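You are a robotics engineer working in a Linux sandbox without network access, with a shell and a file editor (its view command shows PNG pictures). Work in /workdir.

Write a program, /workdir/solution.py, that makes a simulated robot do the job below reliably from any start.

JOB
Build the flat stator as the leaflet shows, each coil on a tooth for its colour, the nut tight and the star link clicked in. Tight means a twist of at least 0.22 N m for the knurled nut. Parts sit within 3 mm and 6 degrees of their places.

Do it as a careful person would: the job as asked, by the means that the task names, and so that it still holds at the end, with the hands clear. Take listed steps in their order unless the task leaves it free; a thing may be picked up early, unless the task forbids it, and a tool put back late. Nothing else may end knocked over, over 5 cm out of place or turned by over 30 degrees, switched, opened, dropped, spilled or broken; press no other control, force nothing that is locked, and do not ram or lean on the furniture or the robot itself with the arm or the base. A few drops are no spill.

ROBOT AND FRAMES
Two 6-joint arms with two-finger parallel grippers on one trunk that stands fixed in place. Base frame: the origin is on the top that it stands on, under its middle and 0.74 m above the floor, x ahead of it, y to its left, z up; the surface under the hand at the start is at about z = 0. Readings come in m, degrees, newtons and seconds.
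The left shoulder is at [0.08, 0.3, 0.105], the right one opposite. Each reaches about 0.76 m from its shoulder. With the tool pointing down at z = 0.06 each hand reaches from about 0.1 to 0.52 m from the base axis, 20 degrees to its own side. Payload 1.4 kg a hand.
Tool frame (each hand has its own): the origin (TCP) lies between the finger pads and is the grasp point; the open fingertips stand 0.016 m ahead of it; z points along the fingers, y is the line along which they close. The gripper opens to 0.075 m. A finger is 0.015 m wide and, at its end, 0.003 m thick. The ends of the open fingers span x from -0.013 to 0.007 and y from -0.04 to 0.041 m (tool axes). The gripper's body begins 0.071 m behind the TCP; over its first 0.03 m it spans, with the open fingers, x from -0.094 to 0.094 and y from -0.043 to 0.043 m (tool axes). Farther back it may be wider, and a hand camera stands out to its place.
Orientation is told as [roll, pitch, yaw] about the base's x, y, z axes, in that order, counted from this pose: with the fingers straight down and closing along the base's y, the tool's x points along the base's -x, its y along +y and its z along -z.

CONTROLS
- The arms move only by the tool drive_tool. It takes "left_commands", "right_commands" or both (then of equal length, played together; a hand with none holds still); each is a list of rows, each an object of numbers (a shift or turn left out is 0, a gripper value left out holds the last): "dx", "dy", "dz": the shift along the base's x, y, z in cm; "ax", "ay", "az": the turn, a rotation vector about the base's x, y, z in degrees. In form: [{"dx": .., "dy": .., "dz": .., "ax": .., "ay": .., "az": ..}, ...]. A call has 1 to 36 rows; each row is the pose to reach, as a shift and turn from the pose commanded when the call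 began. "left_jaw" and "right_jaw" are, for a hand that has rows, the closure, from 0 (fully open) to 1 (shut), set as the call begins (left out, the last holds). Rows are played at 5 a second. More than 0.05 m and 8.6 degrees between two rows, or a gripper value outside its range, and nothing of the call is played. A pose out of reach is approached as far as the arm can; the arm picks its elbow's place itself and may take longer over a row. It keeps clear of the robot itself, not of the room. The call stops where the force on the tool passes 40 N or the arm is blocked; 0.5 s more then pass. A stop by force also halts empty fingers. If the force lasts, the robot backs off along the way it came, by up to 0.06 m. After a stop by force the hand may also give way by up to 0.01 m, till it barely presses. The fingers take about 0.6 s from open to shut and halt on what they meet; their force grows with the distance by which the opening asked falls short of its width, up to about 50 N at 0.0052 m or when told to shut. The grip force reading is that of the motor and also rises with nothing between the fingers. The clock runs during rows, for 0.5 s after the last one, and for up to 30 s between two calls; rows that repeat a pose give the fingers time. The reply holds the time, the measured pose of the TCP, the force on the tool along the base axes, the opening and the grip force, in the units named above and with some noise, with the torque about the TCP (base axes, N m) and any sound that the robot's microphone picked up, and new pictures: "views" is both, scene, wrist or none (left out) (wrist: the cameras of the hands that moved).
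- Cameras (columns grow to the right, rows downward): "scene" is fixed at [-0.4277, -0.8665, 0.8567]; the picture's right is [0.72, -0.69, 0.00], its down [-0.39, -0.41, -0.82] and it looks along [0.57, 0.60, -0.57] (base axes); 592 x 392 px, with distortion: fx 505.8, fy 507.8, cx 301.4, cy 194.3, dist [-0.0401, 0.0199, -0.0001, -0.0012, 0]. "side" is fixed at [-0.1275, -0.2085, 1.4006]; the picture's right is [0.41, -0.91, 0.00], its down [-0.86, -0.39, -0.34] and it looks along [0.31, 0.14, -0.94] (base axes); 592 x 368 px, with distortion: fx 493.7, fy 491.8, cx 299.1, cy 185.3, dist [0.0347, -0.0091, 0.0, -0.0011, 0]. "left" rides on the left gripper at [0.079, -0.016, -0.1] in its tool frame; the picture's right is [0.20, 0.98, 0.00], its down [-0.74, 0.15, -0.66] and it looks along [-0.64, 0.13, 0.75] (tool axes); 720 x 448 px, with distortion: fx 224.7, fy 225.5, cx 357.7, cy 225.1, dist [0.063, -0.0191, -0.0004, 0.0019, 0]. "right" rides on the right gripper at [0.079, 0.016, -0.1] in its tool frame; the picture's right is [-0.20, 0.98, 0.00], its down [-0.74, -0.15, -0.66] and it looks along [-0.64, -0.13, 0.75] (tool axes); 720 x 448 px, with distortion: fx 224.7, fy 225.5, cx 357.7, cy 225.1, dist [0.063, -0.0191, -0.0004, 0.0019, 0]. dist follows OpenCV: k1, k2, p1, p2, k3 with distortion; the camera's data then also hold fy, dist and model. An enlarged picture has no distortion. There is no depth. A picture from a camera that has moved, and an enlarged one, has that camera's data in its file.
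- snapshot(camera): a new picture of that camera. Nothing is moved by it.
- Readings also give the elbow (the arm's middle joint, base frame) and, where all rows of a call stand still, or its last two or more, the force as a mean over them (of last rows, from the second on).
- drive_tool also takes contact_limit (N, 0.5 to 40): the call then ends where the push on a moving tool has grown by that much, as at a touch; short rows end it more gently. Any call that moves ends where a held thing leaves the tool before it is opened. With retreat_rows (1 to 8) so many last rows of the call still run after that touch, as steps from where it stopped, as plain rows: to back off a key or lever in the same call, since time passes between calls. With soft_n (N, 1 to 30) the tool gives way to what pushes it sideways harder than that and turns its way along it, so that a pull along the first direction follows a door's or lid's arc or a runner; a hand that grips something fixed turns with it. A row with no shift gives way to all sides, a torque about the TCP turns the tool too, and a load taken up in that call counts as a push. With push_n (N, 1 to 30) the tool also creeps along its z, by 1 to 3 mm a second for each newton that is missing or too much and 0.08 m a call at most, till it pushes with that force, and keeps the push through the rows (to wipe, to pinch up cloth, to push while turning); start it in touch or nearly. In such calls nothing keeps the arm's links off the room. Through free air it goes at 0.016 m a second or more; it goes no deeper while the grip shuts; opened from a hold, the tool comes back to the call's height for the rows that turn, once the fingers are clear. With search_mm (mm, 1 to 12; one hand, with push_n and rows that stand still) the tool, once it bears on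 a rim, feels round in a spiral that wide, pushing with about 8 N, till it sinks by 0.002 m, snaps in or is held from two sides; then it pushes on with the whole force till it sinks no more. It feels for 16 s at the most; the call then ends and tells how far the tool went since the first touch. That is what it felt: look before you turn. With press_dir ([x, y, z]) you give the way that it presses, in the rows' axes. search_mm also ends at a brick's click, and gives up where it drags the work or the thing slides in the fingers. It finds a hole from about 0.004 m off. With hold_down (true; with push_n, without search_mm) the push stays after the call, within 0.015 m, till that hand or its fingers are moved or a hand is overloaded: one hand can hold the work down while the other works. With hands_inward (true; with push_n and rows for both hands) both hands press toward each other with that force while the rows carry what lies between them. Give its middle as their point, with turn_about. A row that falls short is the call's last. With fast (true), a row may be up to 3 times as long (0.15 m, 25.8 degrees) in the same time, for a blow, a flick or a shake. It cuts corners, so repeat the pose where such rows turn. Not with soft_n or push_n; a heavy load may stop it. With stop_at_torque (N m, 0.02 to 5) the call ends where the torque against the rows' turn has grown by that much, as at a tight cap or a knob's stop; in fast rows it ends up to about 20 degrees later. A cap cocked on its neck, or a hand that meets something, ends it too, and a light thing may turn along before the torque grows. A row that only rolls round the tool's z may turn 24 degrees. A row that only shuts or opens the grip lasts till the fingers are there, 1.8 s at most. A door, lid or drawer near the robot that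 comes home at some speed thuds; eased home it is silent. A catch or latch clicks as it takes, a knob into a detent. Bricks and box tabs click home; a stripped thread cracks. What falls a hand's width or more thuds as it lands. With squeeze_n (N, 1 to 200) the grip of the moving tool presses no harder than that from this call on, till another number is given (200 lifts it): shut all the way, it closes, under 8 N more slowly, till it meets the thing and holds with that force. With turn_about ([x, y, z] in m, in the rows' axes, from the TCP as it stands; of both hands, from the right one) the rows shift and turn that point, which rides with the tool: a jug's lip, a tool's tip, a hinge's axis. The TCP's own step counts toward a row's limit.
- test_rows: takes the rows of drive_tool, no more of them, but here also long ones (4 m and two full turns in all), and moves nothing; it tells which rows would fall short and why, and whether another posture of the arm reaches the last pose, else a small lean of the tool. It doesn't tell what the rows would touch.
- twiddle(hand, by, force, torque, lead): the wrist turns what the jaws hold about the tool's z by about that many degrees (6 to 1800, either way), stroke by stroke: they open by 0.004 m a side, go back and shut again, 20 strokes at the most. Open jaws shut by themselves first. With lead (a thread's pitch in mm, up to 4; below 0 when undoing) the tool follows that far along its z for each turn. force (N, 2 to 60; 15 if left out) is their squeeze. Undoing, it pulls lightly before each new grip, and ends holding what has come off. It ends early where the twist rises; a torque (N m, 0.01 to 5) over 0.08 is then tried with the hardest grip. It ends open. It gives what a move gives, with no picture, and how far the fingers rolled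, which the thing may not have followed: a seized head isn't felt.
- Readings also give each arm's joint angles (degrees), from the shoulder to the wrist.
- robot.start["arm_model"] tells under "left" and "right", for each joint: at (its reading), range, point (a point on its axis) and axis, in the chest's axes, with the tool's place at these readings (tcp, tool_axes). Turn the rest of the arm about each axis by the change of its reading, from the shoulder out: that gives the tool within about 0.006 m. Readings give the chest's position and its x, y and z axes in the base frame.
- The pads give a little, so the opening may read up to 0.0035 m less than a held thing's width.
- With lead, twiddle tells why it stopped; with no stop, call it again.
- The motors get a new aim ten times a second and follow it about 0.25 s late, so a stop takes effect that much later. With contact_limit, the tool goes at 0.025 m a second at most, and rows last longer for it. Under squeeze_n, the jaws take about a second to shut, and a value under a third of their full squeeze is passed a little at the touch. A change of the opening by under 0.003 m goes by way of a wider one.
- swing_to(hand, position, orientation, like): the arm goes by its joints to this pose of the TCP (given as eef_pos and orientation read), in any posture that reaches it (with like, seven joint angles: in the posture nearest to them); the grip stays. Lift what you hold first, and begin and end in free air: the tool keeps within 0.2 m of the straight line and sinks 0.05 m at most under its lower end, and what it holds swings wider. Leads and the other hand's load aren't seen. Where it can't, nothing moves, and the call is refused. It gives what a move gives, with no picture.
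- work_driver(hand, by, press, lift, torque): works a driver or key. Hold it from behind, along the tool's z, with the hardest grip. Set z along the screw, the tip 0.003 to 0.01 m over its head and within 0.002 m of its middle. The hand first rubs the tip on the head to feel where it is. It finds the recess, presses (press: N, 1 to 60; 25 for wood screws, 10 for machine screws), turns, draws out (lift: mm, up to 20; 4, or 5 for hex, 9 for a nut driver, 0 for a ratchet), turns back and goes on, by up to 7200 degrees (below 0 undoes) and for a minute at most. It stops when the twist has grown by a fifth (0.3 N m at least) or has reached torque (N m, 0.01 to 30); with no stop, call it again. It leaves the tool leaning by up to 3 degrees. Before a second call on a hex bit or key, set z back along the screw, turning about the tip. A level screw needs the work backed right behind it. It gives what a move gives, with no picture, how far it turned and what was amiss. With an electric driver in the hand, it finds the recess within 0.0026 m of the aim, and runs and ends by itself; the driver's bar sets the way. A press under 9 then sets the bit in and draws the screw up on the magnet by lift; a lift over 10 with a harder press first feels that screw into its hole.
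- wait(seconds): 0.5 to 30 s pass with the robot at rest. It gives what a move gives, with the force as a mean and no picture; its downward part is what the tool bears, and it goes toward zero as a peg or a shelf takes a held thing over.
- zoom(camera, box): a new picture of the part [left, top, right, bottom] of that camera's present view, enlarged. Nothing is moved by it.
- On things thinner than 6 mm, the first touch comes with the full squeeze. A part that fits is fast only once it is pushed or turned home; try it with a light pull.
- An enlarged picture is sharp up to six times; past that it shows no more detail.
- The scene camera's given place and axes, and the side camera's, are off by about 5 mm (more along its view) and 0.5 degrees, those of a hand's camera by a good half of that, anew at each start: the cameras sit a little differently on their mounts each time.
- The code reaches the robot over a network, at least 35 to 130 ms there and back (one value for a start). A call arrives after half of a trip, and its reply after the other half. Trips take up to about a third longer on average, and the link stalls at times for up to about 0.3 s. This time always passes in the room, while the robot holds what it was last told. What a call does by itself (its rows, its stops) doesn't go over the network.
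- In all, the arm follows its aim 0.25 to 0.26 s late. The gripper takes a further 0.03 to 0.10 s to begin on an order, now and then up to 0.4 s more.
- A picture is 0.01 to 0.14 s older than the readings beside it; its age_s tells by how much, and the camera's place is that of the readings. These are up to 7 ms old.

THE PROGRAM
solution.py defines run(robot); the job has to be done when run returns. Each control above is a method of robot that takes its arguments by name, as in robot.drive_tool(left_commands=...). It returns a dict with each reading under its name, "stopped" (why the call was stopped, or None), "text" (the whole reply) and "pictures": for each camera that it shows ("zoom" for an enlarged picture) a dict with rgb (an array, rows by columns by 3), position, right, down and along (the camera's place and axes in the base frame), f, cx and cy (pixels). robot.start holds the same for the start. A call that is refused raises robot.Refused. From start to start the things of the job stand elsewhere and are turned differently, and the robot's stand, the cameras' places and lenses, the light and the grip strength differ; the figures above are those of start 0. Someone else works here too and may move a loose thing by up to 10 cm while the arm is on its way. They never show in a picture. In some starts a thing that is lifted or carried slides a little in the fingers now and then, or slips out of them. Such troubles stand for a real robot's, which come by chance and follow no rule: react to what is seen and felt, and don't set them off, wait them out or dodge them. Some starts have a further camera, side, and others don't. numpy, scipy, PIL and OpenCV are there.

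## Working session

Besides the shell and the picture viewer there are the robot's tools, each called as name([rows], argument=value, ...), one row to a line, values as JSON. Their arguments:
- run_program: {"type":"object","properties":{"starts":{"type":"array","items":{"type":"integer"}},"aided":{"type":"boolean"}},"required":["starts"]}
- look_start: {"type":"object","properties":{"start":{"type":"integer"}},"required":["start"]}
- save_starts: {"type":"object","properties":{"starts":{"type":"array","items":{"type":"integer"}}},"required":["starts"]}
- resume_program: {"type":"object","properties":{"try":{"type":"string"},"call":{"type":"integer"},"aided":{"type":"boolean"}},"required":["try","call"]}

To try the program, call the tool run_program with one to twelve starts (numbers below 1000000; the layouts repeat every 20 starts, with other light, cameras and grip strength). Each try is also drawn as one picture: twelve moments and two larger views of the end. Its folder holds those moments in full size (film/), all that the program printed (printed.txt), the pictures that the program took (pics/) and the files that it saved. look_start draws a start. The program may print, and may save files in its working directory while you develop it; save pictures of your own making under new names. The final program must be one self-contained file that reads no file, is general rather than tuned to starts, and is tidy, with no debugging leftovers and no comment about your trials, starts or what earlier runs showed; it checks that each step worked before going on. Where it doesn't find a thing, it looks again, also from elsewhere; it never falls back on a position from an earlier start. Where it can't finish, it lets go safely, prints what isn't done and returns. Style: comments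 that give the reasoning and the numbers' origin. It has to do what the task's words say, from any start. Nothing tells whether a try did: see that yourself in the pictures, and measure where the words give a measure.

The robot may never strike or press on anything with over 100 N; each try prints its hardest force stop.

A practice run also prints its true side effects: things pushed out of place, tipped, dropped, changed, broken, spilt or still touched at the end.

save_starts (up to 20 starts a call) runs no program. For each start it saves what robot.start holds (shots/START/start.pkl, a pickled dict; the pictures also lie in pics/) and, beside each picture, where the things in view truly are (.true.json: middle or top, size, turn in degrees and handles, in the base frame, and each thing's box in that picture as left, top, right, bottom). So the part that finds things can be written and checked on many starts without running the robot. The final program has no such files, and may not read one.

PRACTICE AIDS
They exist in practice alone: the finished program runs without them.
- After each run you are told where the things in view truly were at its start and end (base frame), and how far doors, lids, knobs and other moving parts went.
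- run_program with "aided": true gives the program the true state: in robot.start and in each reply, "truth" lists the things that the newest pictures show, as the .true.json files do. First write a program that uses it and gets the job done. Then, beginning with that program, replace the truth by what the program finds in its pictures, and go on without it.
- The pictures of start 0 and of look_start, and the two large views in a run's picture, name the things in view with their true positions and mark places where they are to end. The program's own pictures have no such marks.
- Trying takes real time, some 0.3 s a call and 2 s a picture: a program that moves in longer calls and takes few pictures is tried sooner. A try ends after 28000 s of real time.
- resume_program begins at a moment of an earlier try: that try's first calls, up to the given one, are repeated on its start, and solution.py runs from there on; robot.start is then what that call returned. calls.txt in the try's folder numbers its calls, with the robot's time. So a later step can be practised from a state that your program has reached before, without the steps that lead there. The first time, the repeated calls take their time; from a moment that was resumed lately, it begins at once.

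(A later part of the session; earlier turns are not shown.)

```bash
cd /workdir && sed -n 1081,1580p solution.py
```

```text
                if sum(part.kind is kind for part in self.parts) < ORDER.count(name)]

    def on_core(self, point):
        x, y, _ = carry(inv(self.core), point) / MM
        return CORE.plate_near < x < CORE.plate_far and abs(y) < CORE.plate_half

    def lumps(self, without=None):
        lumps = list(ROBOT_BULK)
        if self.core is not None:
            lumps += placed(CORE_BULK + WALLS, self.core)
        if self.leaflet is not None:
            lumps += placed([leaflet_bulk(LEAFLET.half, 0.008)], self.leaflet)
        elif self.core is not None:     # until it is found, as near behind the core's plate as it could stand
            lumps += placed([leaflet_bulk(320, 0.0)], self.core @ flat(CORE.plate_far * MM + 0.01, 0))
        for part in self.parts:
            if part is not without and all(arm.load is not part for arm in self.arms):
                lumps += placed(part.kind.bulk, part.pose)
        return lumps

    def space(self, arm, without=None, floor=-0.002, parked=False):
        """The room that an arm has, leaving out one part, and with the other arm where it is or parked."""
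        other = self.other(arm)
        joints = self.parking(other) if parked else other.joints
        return Space(arm.side, self.lumps(without) + [FLOOR - [0, 0, 0, floor]],
                     np.vstack(arm_balls(other.side, joints, other.balls())))

    def parking(self, arm):
        """Drawn in and swung outward, as far as the wall lets it."""
        space = self.space(arm, floor=-1)
        for swing in (50, 35, 20, 5):
            joints = HUB + [math.copysign(swing * DEG, ARM_FOOT[arm.side][1]), 0, 0, 0, 0, 0]
            balls = np.vstack(arm_balls(arm.side, joints, arm.balls())[:2])
            if (space.distances(balls[:, :3]) - balls[:, 3]).min() > 0.04:
                break
        return joints

    def route(self, arm, joints):
        """A way through free air. It keeps above anything loose, which someone may have moved."""
        return self.space(arm, floor=CLUTTER).route(arm.joints, joints, arm.balls())

    def go(self, arm, joints):
        stops = self.route(arm, joints)
        if stops is None:
            raise Setback(f"no clear way for the {arm.side} arm")
        arm.travel(stops)

    def park(self, arm):
        joints = self.parking(arm)
        if abs(joints - arm.joints).max() > 5 * DEG:
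            self.go(arm, joints)

    def reach(self, arm, tool):
        """Take the tool to a pose, with the other arm out of the way."""
        joints = arm.posture(tool)
        if joints is None:
            raise Setback(f"the {arm.side} arm does not reach that far")
        self.park(self.other(arm))
        self.go(arm, joints)

    @staticmethod
    def strain(arm, space, tool, width, lifts=(0, LIFT)):
        """How awkward it is to have the hand at these heights over a pose; infinite if it can't be done."""
        way = [inverse(arm.side, raised(tool, lift)) for lift in lifts] if tool[2, 2] < -0.5 else [None]
        room = min(arm.room(joints) for joints in way)
        if room < 3 * DEG:
            return math.inf
        clear = min(space.clearance(joints, hand_balls(arm.side, round((width + JAW_PLAY) / MM))) for joints in way)
        return math.inf if clear < 0 else 2 * max(0, 1 - room / (12 * DEG)) + 4 * max(0, 1 - clear / 0.006)

    def free_spots(self, part, arms):
        """Places to set a part down between two grips, the handiest for these arms first."""
        spots = np.array([[x, y, 0.003] for x in np.arange(0.08, 0.5, 0.02) for y in np.arange(-0.4, 0.4, 0.02)])
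        free = self.space(arms[0], part, floor=-1).distances(spots) - part.kind.radius
        ways = cdist(spots, [part.pose[:3, 3], self.core[:3, 3]]).sum(axis=1)
        spans = cdist(spots[:, :2], [ARM_FOOT[arm.side][:2] for arm in arms])
        # A hand turns most freely between 0.24 and 0.4 m from its arm's foot.
        costs = np.maximum(0, abs(spans - 0.32) - 0.08).sum(axis=1) + 0.1 * ways - 2 * np.minimum(free, 0.03)
        chosen = []
        for i in np.argsort(costs):
            if len(chosen) < 6 and free[i] > 0.008 and all(norm(spots[i] - spot) > 0.05 for spot in chosen):
                chosen.append(spots[i])
        return chosen

    def resting_place(self, arm):
        """Where to put the held part down, however it lies in the fingers."""
        space, rest = self.space(arm, parked=True), resting(arm.load.kind, arm.held)
        spots = [flat(spot[0], spot[1], 0, yaw * DEG) @ rest
                 for spot in self.free_spots(arm.load, [arm]) for yaw in range(0, 360, 30)]
        self.park(self.other(arm))
        for spot in sorted(spots, key=lambda spot: self.strain(arm, space, spot @ inv(arm.held), arm.width))[:10]:
            above = arm.posture(raised(spot, LIFT) @ inv(arm.held))
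            if above is not None and self.route(arm, above):
                return spot
        raise Setback("there is no room on the bench")

    def plan(self, part, seats, seating_arms):
        """The next move for a part: straight to one of its seats, or to a free spot for a better grip.

        As a last resort the margins round things are given up; the fingers stop at a touch in any case.
        """
        for grips, slack in ((part.kind.grips, 0.0), (part.kind.spares, 0.0), (part.kind.spares, 0.003)):
            spaces = {arm: self.space(arm, part, parked=True) for arm in self.arms}
            for space in spaces.values():
                space.planes[:, 3] += slack
            grips = [grip for grip in grips if tilt_of(part.pose) <= grip.within]
            move = self.best_move(part, grips, spaces, seats, seating_arms)
            if move:
                return move
        return None

    def best_move(self, part, grips, spaces, seats, seating_arms):
        """The cheapest move that begins with one of these grips, counting all that must follow it; or None."""
        def taking(arm, grip, frame):
            return grip.cost + self.strain(arm, spaces[arm], frame @ grip.tool, grip.width)

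        def seating(arm, grip, seat):
            # The hand's balls are too coarse for the last 15 mm, where the fingers dip in between the parts.
            tool = self.core @ seat.pose @ grip.tool
            return grip.cost + self.strain(arm, spaces[arm], tool, grip.width, (0.015, seat.entry + 0.012))

        def set_down(pick, frame):
            spot = frame @ resting(part.kind, pick.grip.held)
            strain = self.strain(pick.arm, spaces[pick.arm], spot @ inv(pick.grip.held), pick.grip.width)
            return pick._replace(cost=pick.cost + strain + REGRIP_COST, spot=spot)

        def mistrust(arm, grip):
            tried, barred = (sum(move.arm is arm and move.grip is grip for move in moves)
                             for moves in (part.tried, part.barred))
            return math.inf if barred else 2 * tried ** 2 + (tilt_of(resting(part.kind, grip.held)) / (7 * DEG)) ** 2

        def possible(moves):
            return sorted((move for move in moves if move.cost < math.inf), key=lambda move: move.cost)

        picks = possible(Move(taking(arm, grip, part.pose), arm, grip, None, None)
                         for arm in self.arms for grip in grips)
        picks = possible(pick._replace(cost=pick.cost + mistrust(pick.arm, pick.grip)) for pick in picks)
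        puts = possible(Move(seating(arm, grip, seat), arm, grip, seat, None)
                        for arm in seating_arms for grip in part.kind.seat_grips for seat in seats)
        moves = possible(put._replace(cost=pick.cost + put.cost) for pick in picks for put in puts
                         if pick.arm is put.arm and pick.grip is put.grip)[:1]
        for first, second in itertools.product(self.arms, seating_arms):
            firsts = [pick for pick in picks if pick.arm is first][:8]
            seconds = list({id(put.grip): put for put in puts[::-1] if put.arm is second}.values())
            if not firsts or not seconds:
                continue
            least = firsts[0].cost + min(put.cost for put in seconds) + REGRIP_COST
            for spot, yaw in itertools.product(self.free_spots(part, (first, second)), range(0, 360, 30)):
                if moves and moves[0].cost <= least + 0.5:
                    break
                frame = flat(spot[0], spot[1], 0, yaw * DEG)
                for down in possible(set_down(pick, frame) for pick in firsts)[:1]:
                    rest = min(put.cost + taking(second, put.grip, frame) for put in seconds)
                    moves = possible(moves + [down._replace(cost=down.cost + rest)])[:1]
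        return moves[0] if moves else None


# ----------------------------------------------------------------- looking
# Only the hands' cameras are used: they err together with the hands, so what
# they measure close by is right for the hand, wherever its joints think it is.

HAND_GREY = np.array([48.0, 48.0, 44.0])        # pictures are balanced so that the gripper's body has this colour
HAND_PATCH = np.s_[370:440, 320:400]            # where its camera sees that body
TINTS = {       # log(red / green) and log(blue / green), which shade leaves alone
    "bench": (-0.17, -0.22), "grey": (0.0, -0.09), "red": (0.98, -0.18), "yellow": (0.18, -1.16),
    "blue": (-0.47, 0.56), "link": (-0.53, -0.54), "disc": (0.13, -0.45), "nut": (0.27, -0.95),
    "copper": (0.55, -0.6)}
SCATTER = np.array([0.7, 0.7, 0.9, 0.5, 0.5, 0.15])     # of new beginnings of a fit, as shares of the doubt
# Shares of its edge points that a fit must find: for a thing where it is expected, for one that is
# new, and to need no second try. The right thing gives about 0.9, and a wrong one about half.
FAIR_FIT, GOOD_FIT, SURE_FIT = 0.6, 0.75, 0.82


def tint_numbers(rgb):
    """For each pixel, the number of the nearest tint."""
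    logs = np.log(cv2.GaussianBlur(rgb, (0, 0), 0.8) + 2)
    tints = (logs[..., [0, 2]] - logs[..., 1:2]).reshape(-1, 2)
    return cdist(tints, list(TINTS.values())).argmin(axis=1).reshape(rgb.shape[:2])


def tinted(numbers, names):
    return np.isin(numbers, [list(TINTS).index(name) for name in names])


def share_under(marks, stencil):
    """For each place of the stencil's middle, the share of the cells under it that are marked."""
    return cv2.filter2D(np.float32(marks), -1, np.float32(stencil / stencil.sum()))


def seen_at(eye, points, height):
    """Where the lines of sight through some points are at this height."""
    return eye + (points - eye) * (height - eye[2]) / (points[..., 2:] - eye[2])


def level(frame):
    """What is nearly upright stands upright."""
    return flat(*frame[:3, 3], yaw_of(frame)) if tilt_of(frame) < 8 * DEG else frame


def all_turns(kind):
    """The ways a part may lie, 20 degrees apart. A coil is the same both ways up; the disc has no hold on its back."""
    for tilt in range(0, 181 if kind in (KINDS["nut"], KINDS["link"]) else 91, 18):
        for way in np.linspace(0, 360, max(1, round(18 * math.sin(tilt * DEG))), endpoint=False):
            for spin in [0] if kind.round else range(0, 360, 20):
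                yield rot_z(way * DEG) @ rot_of([0, tilt * DEG, 0]) @ rot_z(spin * DEG)


class Eyes:
    """Takes the pictures and measures in them."""

    # Wide pictures are laid on a map of all that the arms reach, at half the height of a part.
    MAP_CELL, MAP_HEIGHT = 0.002, 0.012
    MAP = np.stack(np.meshgrid(np.arange(-0.1, 0.8, MAP_CELL), np.arange(-0.8, 0.8, MAP_CELL), 0.0), axis=-1)[:, :, 0]

    def __init__(self, robot, bench):
        self.robot, self.bench = robot, bench
        self.lenses = {arm: robot.start["pictures"][arm.side] for arm in bench.arms}
        self.gains = {arm: HAND_GREY / np.median(lens["rgb"][HAND_PATCH].reshape(-1, 3), axis=0)
                      for arm, lens in self.lenses.items()}
        self.core_shape = core_shape()
        self.mounts = {arm: (arm.mount, spread(3, 3, 0.25, 0.25)) for arm in bench.arms}      # (pose, doubt)
        self.sightings, self.last_core = [], {}
        self.bare = np.zeros(self.MAP.shape[:2], bool)      # where the bench itself has been seen

    def zoom(self, arm, points, margin):
        """An enlarged picture of some points, with this much room (m) round them."""
        lens, points = self.lenses[arm], carry(inv(arm.camera), points)
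        depth = np.maximum(points[:, 2:], 0.03)
        size = np.array(lens["rgb"].shape[1::-1])
        pixels = np.clip([lens["cx"], lens["cy"]] + lens["f"] * points[:, :2] / depth, 0, size)
        extent = np.ptp(pixels, axis=0) + 2 * margin * lens["f"] / depth.mean()
        half = size / 2 * np.clip((extent / size).max(), 1 / 6, 0.7)        # it is sharp up to six times
        middle = np.clip((pixels.min(axis=0) + pixels.max(axis=0)) / 2, half, size - half)
        reply = self.robot.zoom(camera=arm.side, box=[int(v) for v in (*(middle - half), *(middle + half))])
        return Picture(reply["pictures"]["zoom"], self.gains[arm])

    def blockers(self, arm, sought):
        """What may hide a part (or, given None, the core), in the camera's frame."""
        lumps = placed(hand_lumps(round(arm.width / MM)), arm.tool)
        core = self.last_core.get(arm, self.bench.core)
        if sought is not None:
            lumps += placed(self.core_shape.lumps, core)
        for part in self.bench.parts:
            if part is not sought and (part is arm.load or part.seat):
                frame = arm.tool @ arm.held if part is arm.load else core @ part.seat.pose
                lumps += placed(part.kind.shape.lumps, frame)
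        return placed(lumps, inv(arm.camera))

    @staticmethod
    def match(arm, picture, shape, guesses, doubt, blockers):
        """The best fit of a shape, from guesses at its pose in the base frame. A poor one is begun anew nearby."""
        frames = [inv(arm.camera) @ guess for guess in guesses]
        scale = picture.f / max(frames[0][2, 3], 0.03)
        reach, dice = 2 * doubt[0] * scale, np.random.default_rng(0)
        if len(frames) > 1:
            frames = sorted(frames, key=lambda frame: -slide_shape(picture, shape, frame, reach, blockers)[1])[:3]
        fits, fine_reach = [], np.clip(min(reach, 3 * MM * scale), 4, 30)
        for attempt in range(7):
            guess = frames[attempt % len(frames)]
            start = guess if attempt < len(frames) else nudged(guess, dice.normal(size=6) * doubt * SCATTER)
            if doubt[0] > 1.5 * MM:
                start, _ = slide_shape(picture, shape, start, reach, blockers)
            fits.append(fit_shape(picture, shape, start, doubt, fine_reach, blockers, guess))
            if fits[-1].share > SURE_FIT:
                break
        fit = max(fits, key=lambda fit: fit.share)
        fit.seen, fit.pose = fit.pose, arm.camera @ fit.pose
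        return fit

    def see_fingers(self, arm):
        """Measure how the camera sits on its mount: the fingertips' place in the tool's frame is known."""
        shape = fingertip_shape(arm.width)
        picture = self.zoom(arm, carry(arm.tool, shape.rows[:, :3]), 0.015)
        given = inv(camera_mount(arm.side))
        slid, _ = slide_shape(picture, shape, given, 45)
        fit = fit_shape(picture, shape, pose(slid[:3, 3], given[:3, :3]), spread(3, 3, 0.15, 0.15), 20, (), given)
        if fit.share > GOOD_FIT:
            arm.mount = inv(fit.pose)
            self.mounts[arm] = arm.mount, spread(0.7, 0.7, 0.25, 0.25)
        return fit.share > GOOD_FIT

    def see_core(self, arm, doubt=spread(3, 3, 0.5, 0.5), guess=None):
        """The core's pose as this arm now sees it, or None. Sightings from new postures are kept."""
        guess = self.bench.core if guess is None else guess
        outline = np.vstack([at_height(circle(CORE.rim_out, 12), CORE.rim_top), [CORE.block_near, 0, CORE.socket_top]])
        picture = self.zoom(arm, carry(guess, outline * MM), 2 * doubt[0])
        turns = (0,) if doubt[5] < 2 * DEG else (-5, 0, 5)
        fit = self.match(arm, picture, self.core_shape, [guess @ flat(0, 0, 0, turn * DEG) for turn in turns],
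                         doubt, self.blockers(arm, None))
        if fit.share < FAIR_FIT or fit.found < 50:
            return None
        if all(abs(seen.angles - arm.angles).max() > 12 * DEG for seen in self.sightings if seen.side == arm.side):
            # The joints' free play blurs each sighting by about 0.7 mm and 0.15 degrees.
            blur = np.linalg.inv(fit.firmness + np.eye(6)) + np.diag(spread(0.7, 0.7, 0.15, 0.15) ** 2)
            self.sightings.append(SimpleNamespace(side=arm.side, angles=arm.angles, seen=fit.seen,
                                                  fine=arm.reading @ inv(forward(arm.side, arm.angles)),
                                                  weights=np.linalg.inv(np.linalg.cholesky(blur))))
        self.last_core[arm] = fit.pose
        return fit.pose

    def calibrate(self):
        """The joint offsets, camera mounts and place of the core that explain all sightings of it best."""
        arms = self.bench.arms
        # Six joints that are each off by 1.5 degrees give the 2 to 6 degrees that the robot's data tell of.
        doubts = np.concatenate([np.append(np.full(6, 1.5 * DEG), self.mounts[arm][1]) for arm in arms]
                                + [[0.05, 0.05, 0.3 * DEG]])
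        start = self.bench.core[:2, 3].copy()

        def unpack(units):
            values = units * doubts
            own = {arm.side: (row[:6], nudged(self.mounts[arm][0], row[6:]))
                   for arm, row in zip(arms, values[:24].reshape(2, 12))}
            return own, flat(*(start + values[24:26]), 0, values[26])

        def misfits(units):
            own, core = unpack(units)
            out = [units]
            for s in self.sightings:
                offsets, mount = own[s.side]
                out.append(s.weights @ own_gap(core, s.fine @ forward(s.side, s.angles + offsets) @ mount @ s.seen))
            return np.concatenate(out)

        best = least_squares(misfits, np.zeros(len(doubts)), max_nfev=6)
        best = least_squares(misfits, best.x, loss="soft_l1", f_scale=3, max_nfev=4)
        own, self.bench.core = unpack(best.x)
        for arm in arms:
            arm.offsets, arm.mount = own[arm.side]

    def see_part(self, arm, part, guess, doubt):
        """A part's pose near a guess, or None."""
        picture = self.zoom(arm, carry(guess, part.kind.corners), 0.004 + 2 * doubt[0])
        fit = self.match(arm, picture, part.kind.shape, [guess], doubt, self.blockers(arm, part))
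        return fit.pose if fit.share > FAIR_FIT and fit.found > 25 else None

    def identify(self, arm, kind, middle, fallen):
        """The part of this kind that lies at about this point, or None. Unless it has fallen, it stands upright."""
        part = Part(kind, flat(*middle[:2]))
        picture, blockers = self.zoom(arm, [middle], kind.radius + 0.02), self.blockers(arm, part)
        if fallen:
            fit = self.match_fallen(arm, picture, kind, middle, blockers)
        else:
            guesses = [part.pose @ flat(0, 0, 0, yaw * DEG) for yaw in ([0] if kind.round else range(0, 360, 12))]
            fit = self.match(arm, picture, kind.shape, guesses, spread(8, 3, 1, 30), blockers)
        eye, frame = arm.camera[:3, 3], level(fit.pose)
        lowest = carry(frame, kind.corners)[:, 2].min()
        if fit.share < GOOD_FIT or fit.found < 60 or not -0.015 < lowest < (0.065 if fallen else 0.015):
            return None
        if kind.round:      # it is given the turn that puts its y level, for the fingers to close along
            frame = frame @ flat(0, 0, 0, math.atan2(frame[2, 1], frame[2, 0]))
        # Its distance is what the picture tells worst, so it is slid along the line of sight on to the bench.
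        sight = frame[:3, 3] - eye
        part.pose = frame if self.bench.on_core(frame[:3, 3]) else pose(-sight * lowest / sight[2]) @ frame
        return part

    @staticmethod
    def match_fallen(arm, picture, kind, middle, blockers):
        """Try all turns roughly, and the best of them finely. The fit that explains most edges wins."""
        frames = [inv(arm.camera) @ pose(middle, rot) @ flat(0, 0, -kind.height / 2) for rot in all_turns(kind)]
        reach = 0.014 * picture.f / frames[0][2, 3]
        rough = sorted((slide_shape(picture, kind.shape, frame, reach, blockers, 7) for frame in frames),
                       key=lambda slid: -slid[1])
        fits = [fit_shape(picture, kind.shape, frame, spread(15, 15, 20, 20), reach / 4, blockers)
                for frame, _ in rough[:60]]
        fit = max(fits, key=lambda fit: fit.found * fit.share ** 3)
        fit.pose = arm.camera @ fit.pose
        return fit

    def map_tints(self, arm, heights):
        """One wide picture laid on level planes at these heights, as tint numbers; -1 where it shows nothing."""
        picture = Picture(self.robot.snapshot(camera=arm.side)["pictures"][arm.side], self.gains[arm])
        numbers, maps = np.int16(tint_numbers(picture.rgb)), []
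        for mirror in ([1, 1, 1], [1, -1, 1]):
            finger = picture.pixels(carry(inv(arm.mount), finger_points(arm.width, FINGER) * mirror))
            cv2.fillConvexPoly(numbers, cv2.convexHull(np.int32(finger)), -1)
        for height in heights:
            points = carry(inv(arm.camera), self.MAP + UP * height)
            pixels = picture.pixels(points)
            steep = arm.camera[2, 3] - height > 0.35 * np.linalg.norm(points, axis=2)
            columns, rows = np.clip(pixels.round(), 0, picture.size - 1).astype(int).transpose(2, 0, 1)
            maps.append(np.where(picture.shows(pixels) & steep, numbers[rows, columns], -1))
        return maps

    def spot_core(self, arm):
        """Find the core by its tan rim round a grey inside, and make sure of it in an enlarged picture."""
        numbers, = self.map_tints(arm, [CORE.rim_top * MM])
        radii = np.hypot(*np.mgrid[-50:51, -50:51]) * self.MAP_CELL / MM
        rim, inside = abs(radii - CORE.rim_in - 3) < 5, radii < CORE.rim_in - 8
        tan, grey = tinted(numbers, ["disc", "nut"]), tinted(numbers, ["grey", "bench"])
        scores = (share_under(tan, rim) - share_under(tan, inside)) * share_under(grey, inside)
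        for _ in range(3):
            place = self.MAP[np.unravel_index(scores.argmax(), scores.shape)]
            core = self.see_core(arm, spread(12, 20, 4, 4), flat(*place)) if scores.max() > 0.1 else None
            if core is not None:
                return flat(*core[:2, 3])
            scores[np.linalg.norm(self.MAP - place, axis=2) < 0.04] = 0
        return None

    def spot_leaflet(self):
        """The pose of the leaflet, which the arms must not knock; None until bench is seen on three sides of it.

        Its foot is the one oblong of its size where no bench shows. It is sought
        round a point 0.25 m behind the core, on a map that is turned about that point.
        """
        # Only large patches count as bench; there is some green in the leaflet's pictures, too.
        _, patches = cv2.connectedComponents(cv2.medianBlur(np.uint8(self.bare), 5))
        bare, cell = np.float32((patches > 0) & (np.bincount(patches.ravel())[patches] > 2000)), self.MAP_CELL / MM
        behind = self.bench.core[:2, 3] + [0.25, 0]
        pivot = (behind - self.MAP[0, 0, :2]) / self.MAP_CELL
        along, across = np.meshgrid(np.arange(-60, 61) * cell + LEAFLET.foot_back / 2, np.arange(-115, 116) * cell)
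        near = (along > 0) & (along < 50)
        stencils = [near & (abs(across) < LEAFLET.half), (along < 0) & (abs(across) < LEAFLET.half),
                    near & (across > LEAFLET.half), near & (across < -LEAFLET.half)]
        middle, rows, columns = 200, 85, 60     # in cells: the turned map's middle, and how far from it to seek
        window = np.s_[middle - rows:middle + rows + 1, middle - columns:middle + columns + 1]
        best, found = 0.0, None
        for yaw in range(-15, 16):
            turn = cv2.getRotationMatrix2D(tuple(pivot), yaw, 1.0)
            turn[:, 2] += middle - pivot
            turned = cv2.warpAffine(bare, turn, (2 * middle, 2 * middle))
            inside, *sides = (share_under(turned, stencil)[window] for stencil in stencils)
            scores = np.where(np.min(sides, axis=0) > 0.3, sum(sides) - 10 * inside, 0)
            if scores.max() > best:
                row, column = np.unravel_index(scores.argmax(), scores.shape)
                foot = flat(((column - columns) * cell - LEAFLET.foot_back / 2) * MM, (row - rows) * cell * MM)
                best, found = scores.max(), flat(*behind, 0, yaw * DEG) @ foot
        return found

    def patches(self, arm, numbers, kind):
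        """The middles of the map's patches that have the colour and size of a kind of part, and are not built in."""
        mask, eye = np.uint8(tinted(numbers, kind.tints)), arm.camera[:3, 3]
        for part in self.bench.parts:
            if part.seat and part.kind.tints == kind.tints:
                corners = seen_at(eye, carry(part.pose, part.kind.corners * [1.2, 1.2, 1]), self.MAP_HEIGHT)
                cv2.fillConvexPoly(mask, cv2.convexHull(np.int32((corners - self.MAP[0, 0])[:, :2] / self.MAP_CELL)), 0)
        if kind is KINDS["disc"]:       # the core's rim has the same colour, but is thin
            mask = cv2.morphologyEx(mask, cv2.MORPH_OPEN, np.ones((7, 7), np.uint8))
        mask = cv2.morphologyEx(mask, cv2.MORPH_CLOSE, np.ones((5, 5), np.uint8))
        _, _, stats, middles = cv2.connectedComponentsWithStats(mask)
        return [self.MAP[0, 0] + [*(middle * self.MAP_CELL), self.MAP_HEIGHT]
                for area, middle in zip(stats[1:, cv2.CC_STAT_AREA], middles[1:])
                if 0.4 < area * (self.MAP_CELL / kind.radius) ** 2 < 7]

    def spot_parts(self, arm):
        """Look at each unexplained patch in the colour of a lacking part, and keep the parts that prove real."""
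        bench, eye = self.bench, arm.camera[:3, 3]
        floor, numbers = self.map_tints(arm, [0.0, self.MAP_HEIGHT])
        self.bare |= tinted(floor, ["bench"])
        leaflet = self.spot_leaflet()
        bench.leaflet = bench.leaflet if leaflet is None else leaflet
        # The parts printed on the leaflet are passed over; until it is found, all that is right behind the core.
        leaflet = bench.core @ flat(0.17, 0) if bench.leaflet is None else bench.leaflet
        prints = placed([leaflet_bulk(LEAFLET.half, 0.0)], inv(arm.camera) @ leaflet)

        def known(kind, place):
            slack = kind.radius + 0.03 * norm(place - eye)
            return any(norm(part.pose[:2, 3] - place[:2]) < slack
                       for part in bench.parts if part.kind.tints == kind.tints and not part.seat)

        for kind in bench.lacking():
            fallen = kind in bench.fallen
            for place in self.patches(arm, numbers, kind):
                on_bench = carry(inv(bench.core), place)[:2] / MM
                if ((on_bench < BENCH[0]).any() or (on_bench > BENCH[2]).any() or known(kind, place)
                        or hidden(carry(inv(arm.camera), [place]), prints)[0]):
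                    continue
                high = seen_at(eye, place, CORE.tooth_wall * MM)
                if norm(high[:2] - bench.core[:2, 3]) > CORE.rim_out * MM:
                    part = self.identify(arm, kind, place, fallen)
                else:
                    part = self.identify(arm, kind, high, fallen) if fallen else None
                if part and not known(kind, part.pose[:3, 3]) and not any(
                        norm(gap(part.pose, other.pose)[:3]) < 0.012 for other in bench.parts):
                    bench.parts.append(part)


# --------------------------------------------------------------- surveying

FAR_VIEW = np.radians([0, -12, 4, -12, 0, 0])       # the camera, 0.3 m up, sees from 0.22 m off the arm's foot outward
NEAR_VIEW = np.radians([0, -17, 25, -8, 0, 0])      # here it sees down to the foot itself
# A station is a posture and a swing toward the middle of the bench, in degrees.
# Till the core tells where the walls are, the arms only swing inward.
CORE_STATIONS = [(FAR_VIEW, 42), (FAR_VIEW, 22), (FAR_VIEW, 58), (NEAR_VIEW, 25), (NEAR_VIEW, 60)]
SWEEP_ROUNDS = [
    [(FAR_VIEW, 50), (FAR_VIEW, 20), (FAR_VIEW, -15), (NEAR_VIEW, -15), (NEAR_VIEW, 55)],
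    [(NEAR_VIEW, -50), (NEAR_VIEW, 20), (NEAR_VIEW, 100), (FAR_VIEW, 65), (FAR_VIEW, 3), (FAR_VIEW, -40)]]


class Survey:
    """Moves the hands' cameras about to find things."""

    def __init__(self, bench, eyes):
        self.bench, self.eyes = bench, eyes

    def stations(self, arm, stations):
        """Take the arm to each of these stations that it can reach."""
        for posture, swing in stations:
            joints = posture + [swing * DEG * -np.sign(ARM_FOOT[arm.side][1]), 0, 0, 0, 0, 0]
            if self.bench.space(arm).clearance(joints, arm.balls()) > 0.012:
                with contextlib.suppress(Setback):
                    self.bench.go(arm, joints)
                    yield
```

```bash
cd /workdir && sed -n 1581,2084p solution.py
```

```text
    def viewpoint(self, arm, point, turn, distance, leans=(0, 15, 30, 45)):
        """A clear pose with the point in the open part of the picture; `turn` is about the last joint's angle."""
        outward = point - ARM_FOOT[arm.side]
        sight = arm.mount[:3, 3] * [1, 0, 1] + distance * np.array([-math.sin(15 * DEG), 0, math.cos(15 * DEG)])
        space = self.bench.space(arm, floor=CLUTTER, parked=True)
        for lean in leans:
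            rot = (rot_z(math.atan2(outward[1], outward[0])) @ rot_of([0, -lean * DEG, 0])
                   @ rot_z(-turn * DEG) @ TOOL_DOWN)
            tool = pose(point - rot @ sight, rot)
            joints = arm.posture(tool, 4 * DEG)
            if joints is not None and space.clearance(joints, arm.balls()) > 0.012:
                return tool
        return None

    def viewpoints(self, arm, point, turns, distance):
        """Take the arm to views of a point from several sides."""
        for turn in turns:
            tool = self.viewpoint(arm, point, turn, distance)
            if tool is not None:
                with contextlib.suppress(Setback):
                    self.bench.reach(arm, tool)
                    yield

    def find_core(self):
        """The core is the yardstick: flat on the bench and square to it, it shows each arm its joints' offsets."""
        bench, eyes = self.bench, self.eyes
        unsure = [arm for arm in bench.arms if not eyes.see_fingers(arm)]
        for arm in bench.arms:
            for _ in self.stations(arm, CORE_STATIONS):
                if arm in unsure and eyes.see_fingers(arm):
                    unsure.remove(arm)
                core = eyes.spot_core(arm)
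                if core is not None:
                    bench.core = core
                    eyes.calibrate()
                    break
            bench.go(arm, HUB)
        if bench.core is None:
            raise Setback("the core is nowhere to be seen")
        for arm in bench.arms:
            for _ in self.viewpoints(arm, bench.core[:3, 3] + UP * 0.025, (-90, -45, 0, 45, 90), 0.2):
                if eyes.see_core(arm, spread(8, 10, 2.5, 2.5)) is not None:
                    eyes.calibrate()

    def sweep(self, done):
        """Look over the bench with both arms, round by round, till done() holds."""
        for stations in SWEEP_ROUNDS:
            for arm in self.bench.arms[::-1]:
                self.bench.park(self.bench.other(arm))
                for _ in self.stations(arm, stations):
                    self.eyes.spot_parts(arm)
            if done():
                return True
        return False

    def search(self, part):
        """Look round a lost part's last place from several sides, the nearer arm first."""
        point = part.pose[:3, 3] * [1, 1, 0]
        for arm in sorted(self.bench.arms, key=lambda arm: norm(point - ARM_FOOT[arm.side])):
            for _ in self.viewpoints(arm, point, (0, -70, 70), 0.26):
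                self.eyes.spot_parts(arm)
                if part.kind not in self.bench.lacking():
                    return


# ---------------------------------------------------------------- handling

SQUEEZE = 30        # N; holds a part against the push that seats it
TOUCH = 18          # N; the joints' friction alone shows as up to 15 N
Seat = collections.namedtuple("Seat", "pose entry")     # in the core's frame; how high over it the part first engages


def make_seats():
    """Where the leaflet puts things: red on the tooth by the socket, then yellow and blue anticlockwise."""
    teeth = [Seat(flat(0, 0, 0, tooth_angle(tooth)) @ flat(0.05, 0, 0.014), 0.0233) for tooth in range(9)]
    seats = {"red": teeth[0::3], "yellow": teeth[1::3], "blue": teeth[2::3]}
    # The disc lies on the coils and the nut on the disc. Both first engage at the stud's top, 58.5 mm up.
    seats["disc"] = [Seat(flat(0, 0, 0.034, yaw * DEG), 0.0245) for yaw in range(0, 360, 20)]
    seats["nut"] = [Seat(flat(0, 0, 0.049, yaw * DEG), 0.0095) for yaw in range(0, 360, 20)]
    seats["link"] = [Seat(flat(-0.0911, 0, 0.0206), 0.0067)]
    return seats


SEATS = make_seats()


class Handler:
    """Picks parts up and puts them down, guided by what the hand's camera sees."""

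    def __init__(self, bench, eyes):
        self.bench, self.eyes = bench, eyes

    def approach(self, part, arm, grip):
        """Bring the open hand over a part. False if there is no way there and down that the robot allows."""
        def allowed(stops):
            down = arm.posture(part.pose @ grip.tool)
            return down is not None and arm.may_pass(stops + [down])

        self.bench.park(self.bench.other(arm))
        if abs(arm.width - grip.width - JAW_PLAY) > 0.0015:
            arm.jaws(grip.width + JAW_PLAY)
        above = arm.posture(hovering(part.pose, grip))
        stops = None if above is None else self.bench.route(arm, above)
        if stops is None or not allowed(stops):
            return False
        arm.travel(stops)
        doubt = spread(7, 4, 1.5, 6) if tilt_of(part.pose) == 0 else spread(7, 7, 5, 5)
        for _ in range(3):
            seen = self.eyes.see_part(arm, part, part.pose, doubt)
            if seen is None:
                self.bench.lose(part)
                raise Setback(f"the {part.kind.name} is not where it was")
            part.pose = level(self.turned_like(part, seen, part.pose))
            miss = gap(arm.tool, hovering(part.pose, grip))
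            if norm(miss[:2]) < 0.0025 and norm(miss[3:]) < 3 * DEG:
                break
            arm.glide(hovering(part.pose, grip))
            doubt = np.minimum(doubt, spread(2, 3, 3, 3))
        return allowed([arm.joints])

    def pick(self, part, arm, grip):
        """Go down, grip and lift. The opening tells if the part is held: the pads give by about 1 mm."""
        if not arm.glide(part.pose @ grip.tool, contact_limit=TOUCH):
            raise Setback(f"the fingers can't get down to the {part.kind.name}")
        arm.jaws(0, squeeze_n=SQUEEZE)
        if abs(arm.width - grip.width + 0.001) > 0.003:
            raise Setback(f"the fingers missed the {part.kind.name}")
        arm.load, arm.held = part, grip.held
        if not arm.rise(LIFT, contact_limit=TOUCH):
            self.let_go(arm)
            raise Setback(f"the {part.kind.name} is caught on something")
        if grip.square:
            self.see_load(arm)

    @staticmethod
    def turned_like(part, frame, model):
        """A round part has no turn of its own, so it is given the one that suits."""
        return frame @ flat(0, 0, 0, yaw_of(inv(frame) @ model)) if part.kind.round else frame

    def see_load(self, arm):
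        """Measure how the part sits in the fingers; it may have slid."""
        part, guess = arm.load, arm.tool @ arm.held
        for doubt in (spread(1.6, 1.6, 4, 4), spread(5, 5, 12, 6)):
            seen = self.eyes.see_part(arm, part, guess, doubt)
            if seen is not None:
                arm.held = inv(arm.tool) @ self.turned_like(part, seen, guess)
                return
        raise Setback(f"the {part.kind.name} has slipped")

    def see_core(self, arm):
        for doubt in (spread(3, 3, 0.5, 0.5), spread(7, 7, 1.5, 1.5)):
            core = self.eyes.see_core(arm, doubt)
            if core is not None:
                return core
        raise Setback("the core can't be made out")

    def off_seat(self, arm, seat):
        """The seat as the arm sees it now, and how the held part lies from it."""
        core = self.see_core(arm)
        self.see_load(arm)
        held = arm.tool @ arm.held
        goal = self.turned_like(arm.load, core @ seat.pose, held)
        return goal, own_gap(goal, held)

    def line_up(self, arm, seat, height):
        """Bring the held part to this height over its seat, and return the seat's pose.

        Each move ends some 0.7 mm off at random, so small errors are only partly made good.
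        """
        for attempt in range(14):
            goal, off = self.off_seat(arm, seat)
            if (norm(off[:2]) < 0.0008 + 0.0001 * attempt and abs(off[2] - height) < 0.002
                    and norm(off[3:]) < 1.5 * DEG):
                return goal
            tool = raised(goal, height) @ inv(arm.held)
            miss = gap(arm.tool, tool)
            arm.glide(tool if norm(miss[:3]) > 0.004 else moved(arm.aim, 0.6 * miss), 0.004, contact_limit=TOUCH)
        raise Setback(f"the {arm.load.kind.name} won't line up")

    @staticmethod
    def let_go(arm, play=0.006):
        """Open the jaws only a little, so that the fingers don't shove what is beside the part."""
        arm.load.pose = arm.tool @ arm.held
        arm.jaws(arm.width + play)
        arm.load = None

    def set_down(self, arm, spot):
        """Put the held part on the bench. The aim is 2 mm low, so that it touches before it is let go."""
        part = arm.load
        self.bench.reach(arm, raised(spot, LIFT) @ inv(arm.held))
        with contextlib.suppress(Setback):
            self.see_load(arm)
        arm.glide(raised(spot, 0.005) @ inv(arm.held), contact_limit=TOUCH)
        arm.glide(raised(spot, -0.002) @ inv(arm.held), 0.002, contact_limit=TOUCH)
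        self.let_go(arm, JAW_PLAY)
        if tilt_of(spot) > 15 * DEG:        # it leans on a finger, and sinks flat as that is drawn back
            arm.glide(arm.aim @ flat(0, 0, -0.025))
        if tilt_of(spot) < 50 * DEG:
            part.pose = flat(*part.pose[:2, 3], 0, yaw_of(part.pose))
        self.draw_up(arm)

    def enter(self, arm, seat):
        """Start the held part 7 mm on to its seat. If it catches on the edge, it is lifted and aimed anew."""
        self.bench.reach(arm, raised(self.bench.core @ seat.pose, seat.entry + 0.012) @ inv(arm.held))
        for _ in range(6):
            goal = self.line_up(arm, seat, seat.entry + 0.003)
            self.lower(arm, goal, seat.entry - 0.007)
            if gap(goal, arm.tool @ arm.held)[2] < seat.entry - 0.0035:
                return goal
            arm.rise(0.011)
        raise Setback(f"the {arm.load.kind.name} won't go on")

    @staticmethod
    def lower(arm, goal, height, pace=0.0015, **options):
        """Aim the held part at this height over a pose. Each millimetre that it stays short gives a push of 3 N."""
        arm.rise(height - gap(goal, arm.aim @ arm.held)[2], pace, **options)

    def slip_on(self, arm, seat):
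        """Lower a coil or the disc all the way on to its seat, let go, and see that it sits."""
        part, goal = arm.load, self.enter(arm, seat)
        self.lower(arm, goal, -0.0015, 0.004, contact_limit=TOUCH)
        self.let_go(arm)
        arm.rise(0.036, 0.006)
        goal = self.see_core(arm) @ seat.pose
        seen = self.eyes.see_part(arm, part, goal, spread(0.5, 2, 2, 2))
        off = None if seen is None else own_gap(goal, seen)
        # These limits lie just inside the 3 mm and 6 degrees that are asked. Nothing can lie
        # below its seat, so a reading of too low is not held against it.
        if off is None or norm(off[:2]) > 0.0025 or off[2] > 0.0025 or norm(off[3:5]) > 5 * DEG:
            raise Setback(f"the {part.kind.name} does not sit")
        self.eyes.calibrate()
        self.bench.build_in(part, seat)

    def click_in(self, arm, seat):
        """Push with 15 N. It is in if it was heard to click, or else if it holds against a pull."""
        arm.sounds = ""
        part, goal = arm.load, self.enter(arm, seat)
        self.lower(arm, goal, -0.006)
        if "snap" not in arm.sounds and "click" not in arm.sounds:
            if arm.rise(0.018, 0.002, contact_limit=TOUCH + 8):
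                raise Setback(f"the {part.kind.name} did not click in")
            self.lower(arm, goal, -0.006)
        arm.glide(raised(arm.tool, -0.001))
        self.let_go(arm)
        self.bench.build_in(part, seat)
        self.draw_up(arm)

    def draw_up(self, arm):
        """Straight up, till the hand and its load are over anything that may lie there."""
        safe = CORE.stud_top * MM + 0.004 if self.bench.on_core(arm.tool[:3, 3]) else LIFT + 0.004
        short = safe - carry(arm.tool, arm.balls()[:, :3])[:, 2].min()
        if short > 0.004 and arm.posture(raised(arm.aim, short)) is not None:
            arm.rise(short, contact_limit=TOUCH)

    def free_hand(self, arm):
        """After a setback: draw up from wherever the hand is, and put down what it still holds."""
        if arm.dropped is not None:
            self.bench.lose(arm.dropped)
            arm.dropped = None
        if arm.load is None and arm.shut:
            arm.jaws(arm.width + 0.008)
        self.draw_up(arm)
        if arm.load is not None:
            self.set_down(arm, self.bench.resting_place(arm))


# ----------------------------------------------------------------- the nut

THREAD = 0.00175        # the pitch of the stud, an M12
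TIGHT = 0.42            # N m beyond the wrist's friction; about twice what is asked, as the reading is rough
NUT_SEAT, NUT_GRIP = SEATS["nut"][0], KINDS["nut"].seat_grips[0]


class NutTurner:
    """Runs the nut down stroke by stroke.

    The wrist's last joint lies 44 mm beside the fingers, so a plain roll would
    wobble with that joint's offset. These strokes go round the stud as it is seen.
    """

    def __init__(self, bench, eyes, handler):
        self.bench, self.eyes, self.handler = bench, eyes, handler
        self.nut = None

    def stroke(self, arm, height=NUT_SEAT.entry, through=None):
        """The yaws between which this arm can turn the nut farthest, clockwise; if given, by way of one yaw."""
        centre = (self.bench.core @ NUT_SEAT.pose)[:3, 3] + UP * height
        space = self.bench.space(arm, self.nut, parked=True)
        outward, hand = centre - ARM_FOOT[arm.side], hand_balls(arm.side, round((NUT_GRIP.width + JAW_PLAY) / MM))

        def clear(yaw):
            joints = arm.posture(flat(*centre, yaw) @ NUT_GRIP.tool, 2 * DEG)
            return joints is not None and space.clearance(joints, hand) > 0

        yaws = math.atan2(outward[1], outward[0]) - np.radians(np.arange(-115, 116, 5))
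        runs = [list(run) for free, run in itertools.groupby(yaws, clear) if free]
        best = max(runs, key=lambda run: (through is not None and run[-1] < through < run[0], len(run)), default=[0.0])
        return best[0], best[-1]

    def able_arms(self):
        """The arms whose stroke is not much shorter than the best."""
        lengths = {arm: np.subtract(*self.stroke(arm)) for arm in self.bench.arms}
        return [arm for arm in lengths if lengths[arm] >= 0.7 * max(lengths.values())]

    @staticmethod
    def yaw_near(arm, stroke):
        """The hand's present yaw, counted as the stroke counts it."""
        middle = np.mean(stroke)
        return middle + wrap(yaw_of(arm.tool @ NUT_GRIP.held) - middle)

    @staticmethod
    def turn(arm, centre, angle, pace=8, lead=THREAD, **options):
        """Clockwise round an upright axis as far as the arm can, `pace` degrees a row, going down with the thread."""
        axis, start = flat(*centre), arm.aim
        angles = np.linspace(0, angle, int(abs(angle) / (pace * DEG)) + 2)[1:]
        path = [axis @ flat(0, 0, -lead * a / (2 * math.pi), -a) @ inv(axis) @ start for a in angles]
        return arm.follow(list(itertools.takewhile(lambda tool: arm.posture(tool) is not None, path)), **options)

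    def start(self, arm):
        """Set the held nut on the stud, and turn it into the thread under a light push before letting go."""
        handler, stroke = self.handler, self.stroke(arm)
        arm.held = handler.turned_like(arm.load, arm.held, NUT_GRIP.held)
        above = raised(flat(*(self.bench.core @ NUT_SEAT.pose)[:3, 3], stroke[0]), NUT_SEAT.entry + 0.012)
        self.bench.reach(arm, above @ inv(arm.held))
        goal = handler.line_up(arm, NUT_SEAT, NUT_SEAT.entry + 0.003)
        handler.lower(arm, goal, NUT_SEAT.entry - 0.0025)
        if not self.turn(arm, goal[:3, 3], self.yaw_near(arm, stroke) - stroke[1], stop_at_torque=0.3):
            self.turn(arm, goal[:3, 3], self.yaw_near(arm, stroke) - stroke[0])
            raise Setback("the nut jams at the start of the thread")
        _, off = handler.off_seat(arm, NUT_SEAT)
        if norm(off[:2]) > 0.002 or off[2] > NUT_SEAT.entry + 0.001:
            raise Setback("the nut has missed the thread")
        self.nut = arm.load
        handler.let_go(arm, JAW_PLAY)
        self.nut.seat = NUT_SEAT._replace(pose=raised(NUT_SEAT.pose, off[2]))

    def on_stud(self):
        """Whether the nut is on the stud. One that has slipped out right over it is already where it begins."""
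        for part in self.bench.parts:
            off = own_gap(self.bench.core @ NUT_SEAT.pose, part.pose)
            if part.kind is KINDS["nut"] and norm(off[:2]) < 0.005 and tilt_of(part.pose) < 8 * DEG:
                self.nut, part.seat = part, NUT_SEAT._replace(pose=raised(NUT_SEAT.pose, NUT_SEAT.entry))
        return self.nut is not None

    def see_nut(self, arm):
        """The middle of the nut's underside, and how far it still has to go."""
        nut, core = self.nut, self.handler.see_core(arm)
        seen = self.eyes.see_part(arm, nut, core @ nut.seat.pose, spread(0.6, 3, 1, 1))
        if seen is None:
            raise Setback("the nut can't be made out")
        nut.seat = nut.seat._replace(pose=flat(0, 0, (inv(core) @ seen)[2, 3]))
        nut.pose = core @ nut.seat.pose
        return nut.pose[:3, 3], nut.seat.pose[2, 3] - NUT_SEAT.pose[2, 3]

    def tighten(self):
        """Stroke on until the nut is both seen to be down and felt to be tight."""
        arm = min(self.able_arms(), key=lambda arm: norm(gap(arm.tool, self.nut.pose)[:3]))
        stroke, centre = self.stroke(arm), self.nut.pose[:3, 3]
        if norm((arm.tool @ NUT_GRIP.held)[:3, 3] - centre) > 0.01:
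            arm.jaws(NUT_GRIP.width + JAW_PLAY)
            self.bench.reach(arm, raised(flat(*centre, stroke[0]), 0.016) @ NUT_GRIP.tool)
            centre, _ = self.see_nut(arm)
            arm.glide(flat(*centre, stroke[0]) @ NUT_GRIP.tool, contact_limit=TOUCH)
        idle = 0        # strokes that met no resistance although the nut was down
        for _ in range(int(9 * 2 * math.pi / max(stroke[0] - stroke[1], 1.0))):     # it needs a good five turns
            self.turn(arm, centre, self.yaw_near(arm, stroke) - stroke[0], lead=0)
            friction = abs(arm.torque[2])
            centre, left = self.see_nut(arm)
            arm.glide(flat(*centre, stroke[0]) @ NUT_GRIP.tool)
            # Within its last turn it is gripped hard and turned slowly, since a stop takes effect 0.25 s late.
            nearly = left < THREAD
            arm.jaws(0, squeeze_n=200 if nearly else 20)
            free = self.turn(arm, centre, stroke[0] - stroke[1], 3 if nearly else 8, stop_at_torque=0.2)
            tight = not free and left < 0.003 and self.pull_tight(arm, centre, friction)
            arm.jaws(NUT_GRIP.width + JAW_PLAY)
            idle += free and left < -0.001
            if tight or idle == 3:
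                break
            stroke = self.stroke(arm, left, np.mean(stroke))
        self.turn(arm, centre, self.yaw_near(arm, stroke) - stroke[0], lead=0)      # the wrist can rise best from here
        arm.rise(0.025)
        if idle == 3:       # Collar up, it lies lower than it should and spins there.
            self.nut.pose = self.nut.pose @ pose(UP * NUT.height * MM, TOOL_DOWN)
            self.nut.seat, self.nut = None, None
            raise Setback("the nut is upside down")
        if not tight:
            raise Setback("the nut won't come tight")

    def pull_tight(self, arm, centre, friction):
        """Raise the twist in steps of one degree, since the wrist winds up by 0.15 N m a degree. True once tight.

        The pads may creep over the knurl, so after 15 steps the nut is left for a new grip.
        """
        arm.jaws(0, squeeze_n=200)
        for _ in range(15):
            if arm.room(arm.joints) < 3 * DEG:
                break
            self.turn(arm, centre, 1 * DEG)
            if arm.torque[2] > TIGHT + friction:
                return True
        return False


# ------------------------------------------------------------------ the job

class Job:
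    """The leaflet's steps, and what is done when one of them fails."""

    def __init__(self, robot):
        self.setbacks = (Setback, robot.Refused)
        self.bench = Bench([Arm(robot, "left"), Arm(robot, "right")])
        self.eyes = Eyes(robot, self.bench)
        self.survey, self.handler = Survey(self.bench, self.eyes), Handler(self.bench, self.eyes)
        self.turner = NutTurner(self.bench, self.eyes, self.handler)

    def recover(self):
        """Free both hands, and look for whatever has gone missing."""
        for arm in self.bench.arms:
            self.handler.free_hand(arm)
        while self.bench.missing:
            self.survey.search(self.bench.missing.pop())

    def persist(self, step):
        """Do a step; after a setback, put things straight and begin it anew."""
        for attempt in range(8):
            try:
                if attempt and self.bench.core is not None:
                    self.recover()
                step()
                return True
            except self.setbacks as setback:
                print(f"Setback: {setback}.")
        return False

    def fetch(self, name, arms):
        """Take up a part of this kind in a grip that suits a free seat, if need be by setting it down in between."""
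        bench, kind = self.bench, KINDS[name]
        if kind in bench.lacking():
            self.survey.sweep(lambda: kind not in bench.lacking())
        seats = [seat for seat in SEATS[name] if all(part.seat is not seat for part in bench.parts)]
        for _ in range(5):
            loose = [part for part in bench.parts if part.kind is kind and not part.seat]
            in_the_way = [part for part in loose if bench.on_core(part.pose[:3, 3])]
            move, part = self.approach(in_the_way or loose, seats, arms)
            part.tried.append(move)
            self.handler.pick(part, move.arm, move.grip)
            part.barred.clear()
            if move.seat:
                return move
            self.handler.set_down(move.arm, move.spot)
            part.tried.pop()
        raise Setback(f"no grip on the {kind.name} suits its place")

    def approach(self, parts, seats, arms):
        """Take a hand to the part that is easiest to bring to one of the seats."""
        moves = {part: self.bench.plan(part, seats, arms) for part in parts}
        while any(moves.values()):
            part = min(filter(moves.get, parts), key=lambda part: moves[part].cost)
            if self.handler.approach(part, moves[part].arm, moves[part].grip):
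                return moves[part], part
            part.barred.append(moves[part])
            moves[part] = self.bench.plan(part, seats, arms)
        for part in parts:      # a closer look may show a grip after all
            self.bench.lose(part)
        raise Setback("the next part is out of sight or out of reach")

    def build_in(self, name):
        if name == "nut":
            if not self.turner.on_stud():
                self.turner.start(self.fetch(name, self.turner.able_arms()).arm)
            self.turner.tighten()
            return
        move = self.fetch(name, self.bench.arms)
        if name == "link":
            self.handler.click_in(move.arm, move.seat)
        else:
            self.handler.slip_on(move.arm, move.seat)

    def look_round(self):
        self.survey.find_core()
        self.survey.sweep(lambda: not self.bench.lacking() and self.bench.leaflet is not None)

    def steps(self):
        yield "finding the parts", self.look_round
        for name in ORDER:
            yield "the " + KINDS[name].name, functools.partial(self.build_in, name)

    def hands_away(self):
        for arm in self.bench.arms:
            self.handler.free_hand(arm)
        for arm in self.bench.arms:
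            self.bench.park(arm)


def run(robot):
    """Each step rests on those before it, so the job ends at the first that can't be done."""
    job = Job(robot)
    steps = list(job.steps())
    while steps and job.persist(steps[0][1]):
        steps.pop(0)
    if job.bench.core is not None:
        job.persist(job.hands_away)
    print("Not done: " + ", ".join(name for name, _ in steps) + "." if steps else "The stator is built.")
```

```bash
cd /workdir && python3 -m py_compile solution.py && grep -n -i -E "trace|debug|trial|open\(|pickle|truth|import os|TODO" solution.py; cp solution.py dev/solution_final_a.py; md5sum solution.py
```

```text
d0d7d5c98c1a56ad571d8f29949d02d1  solution.py
```

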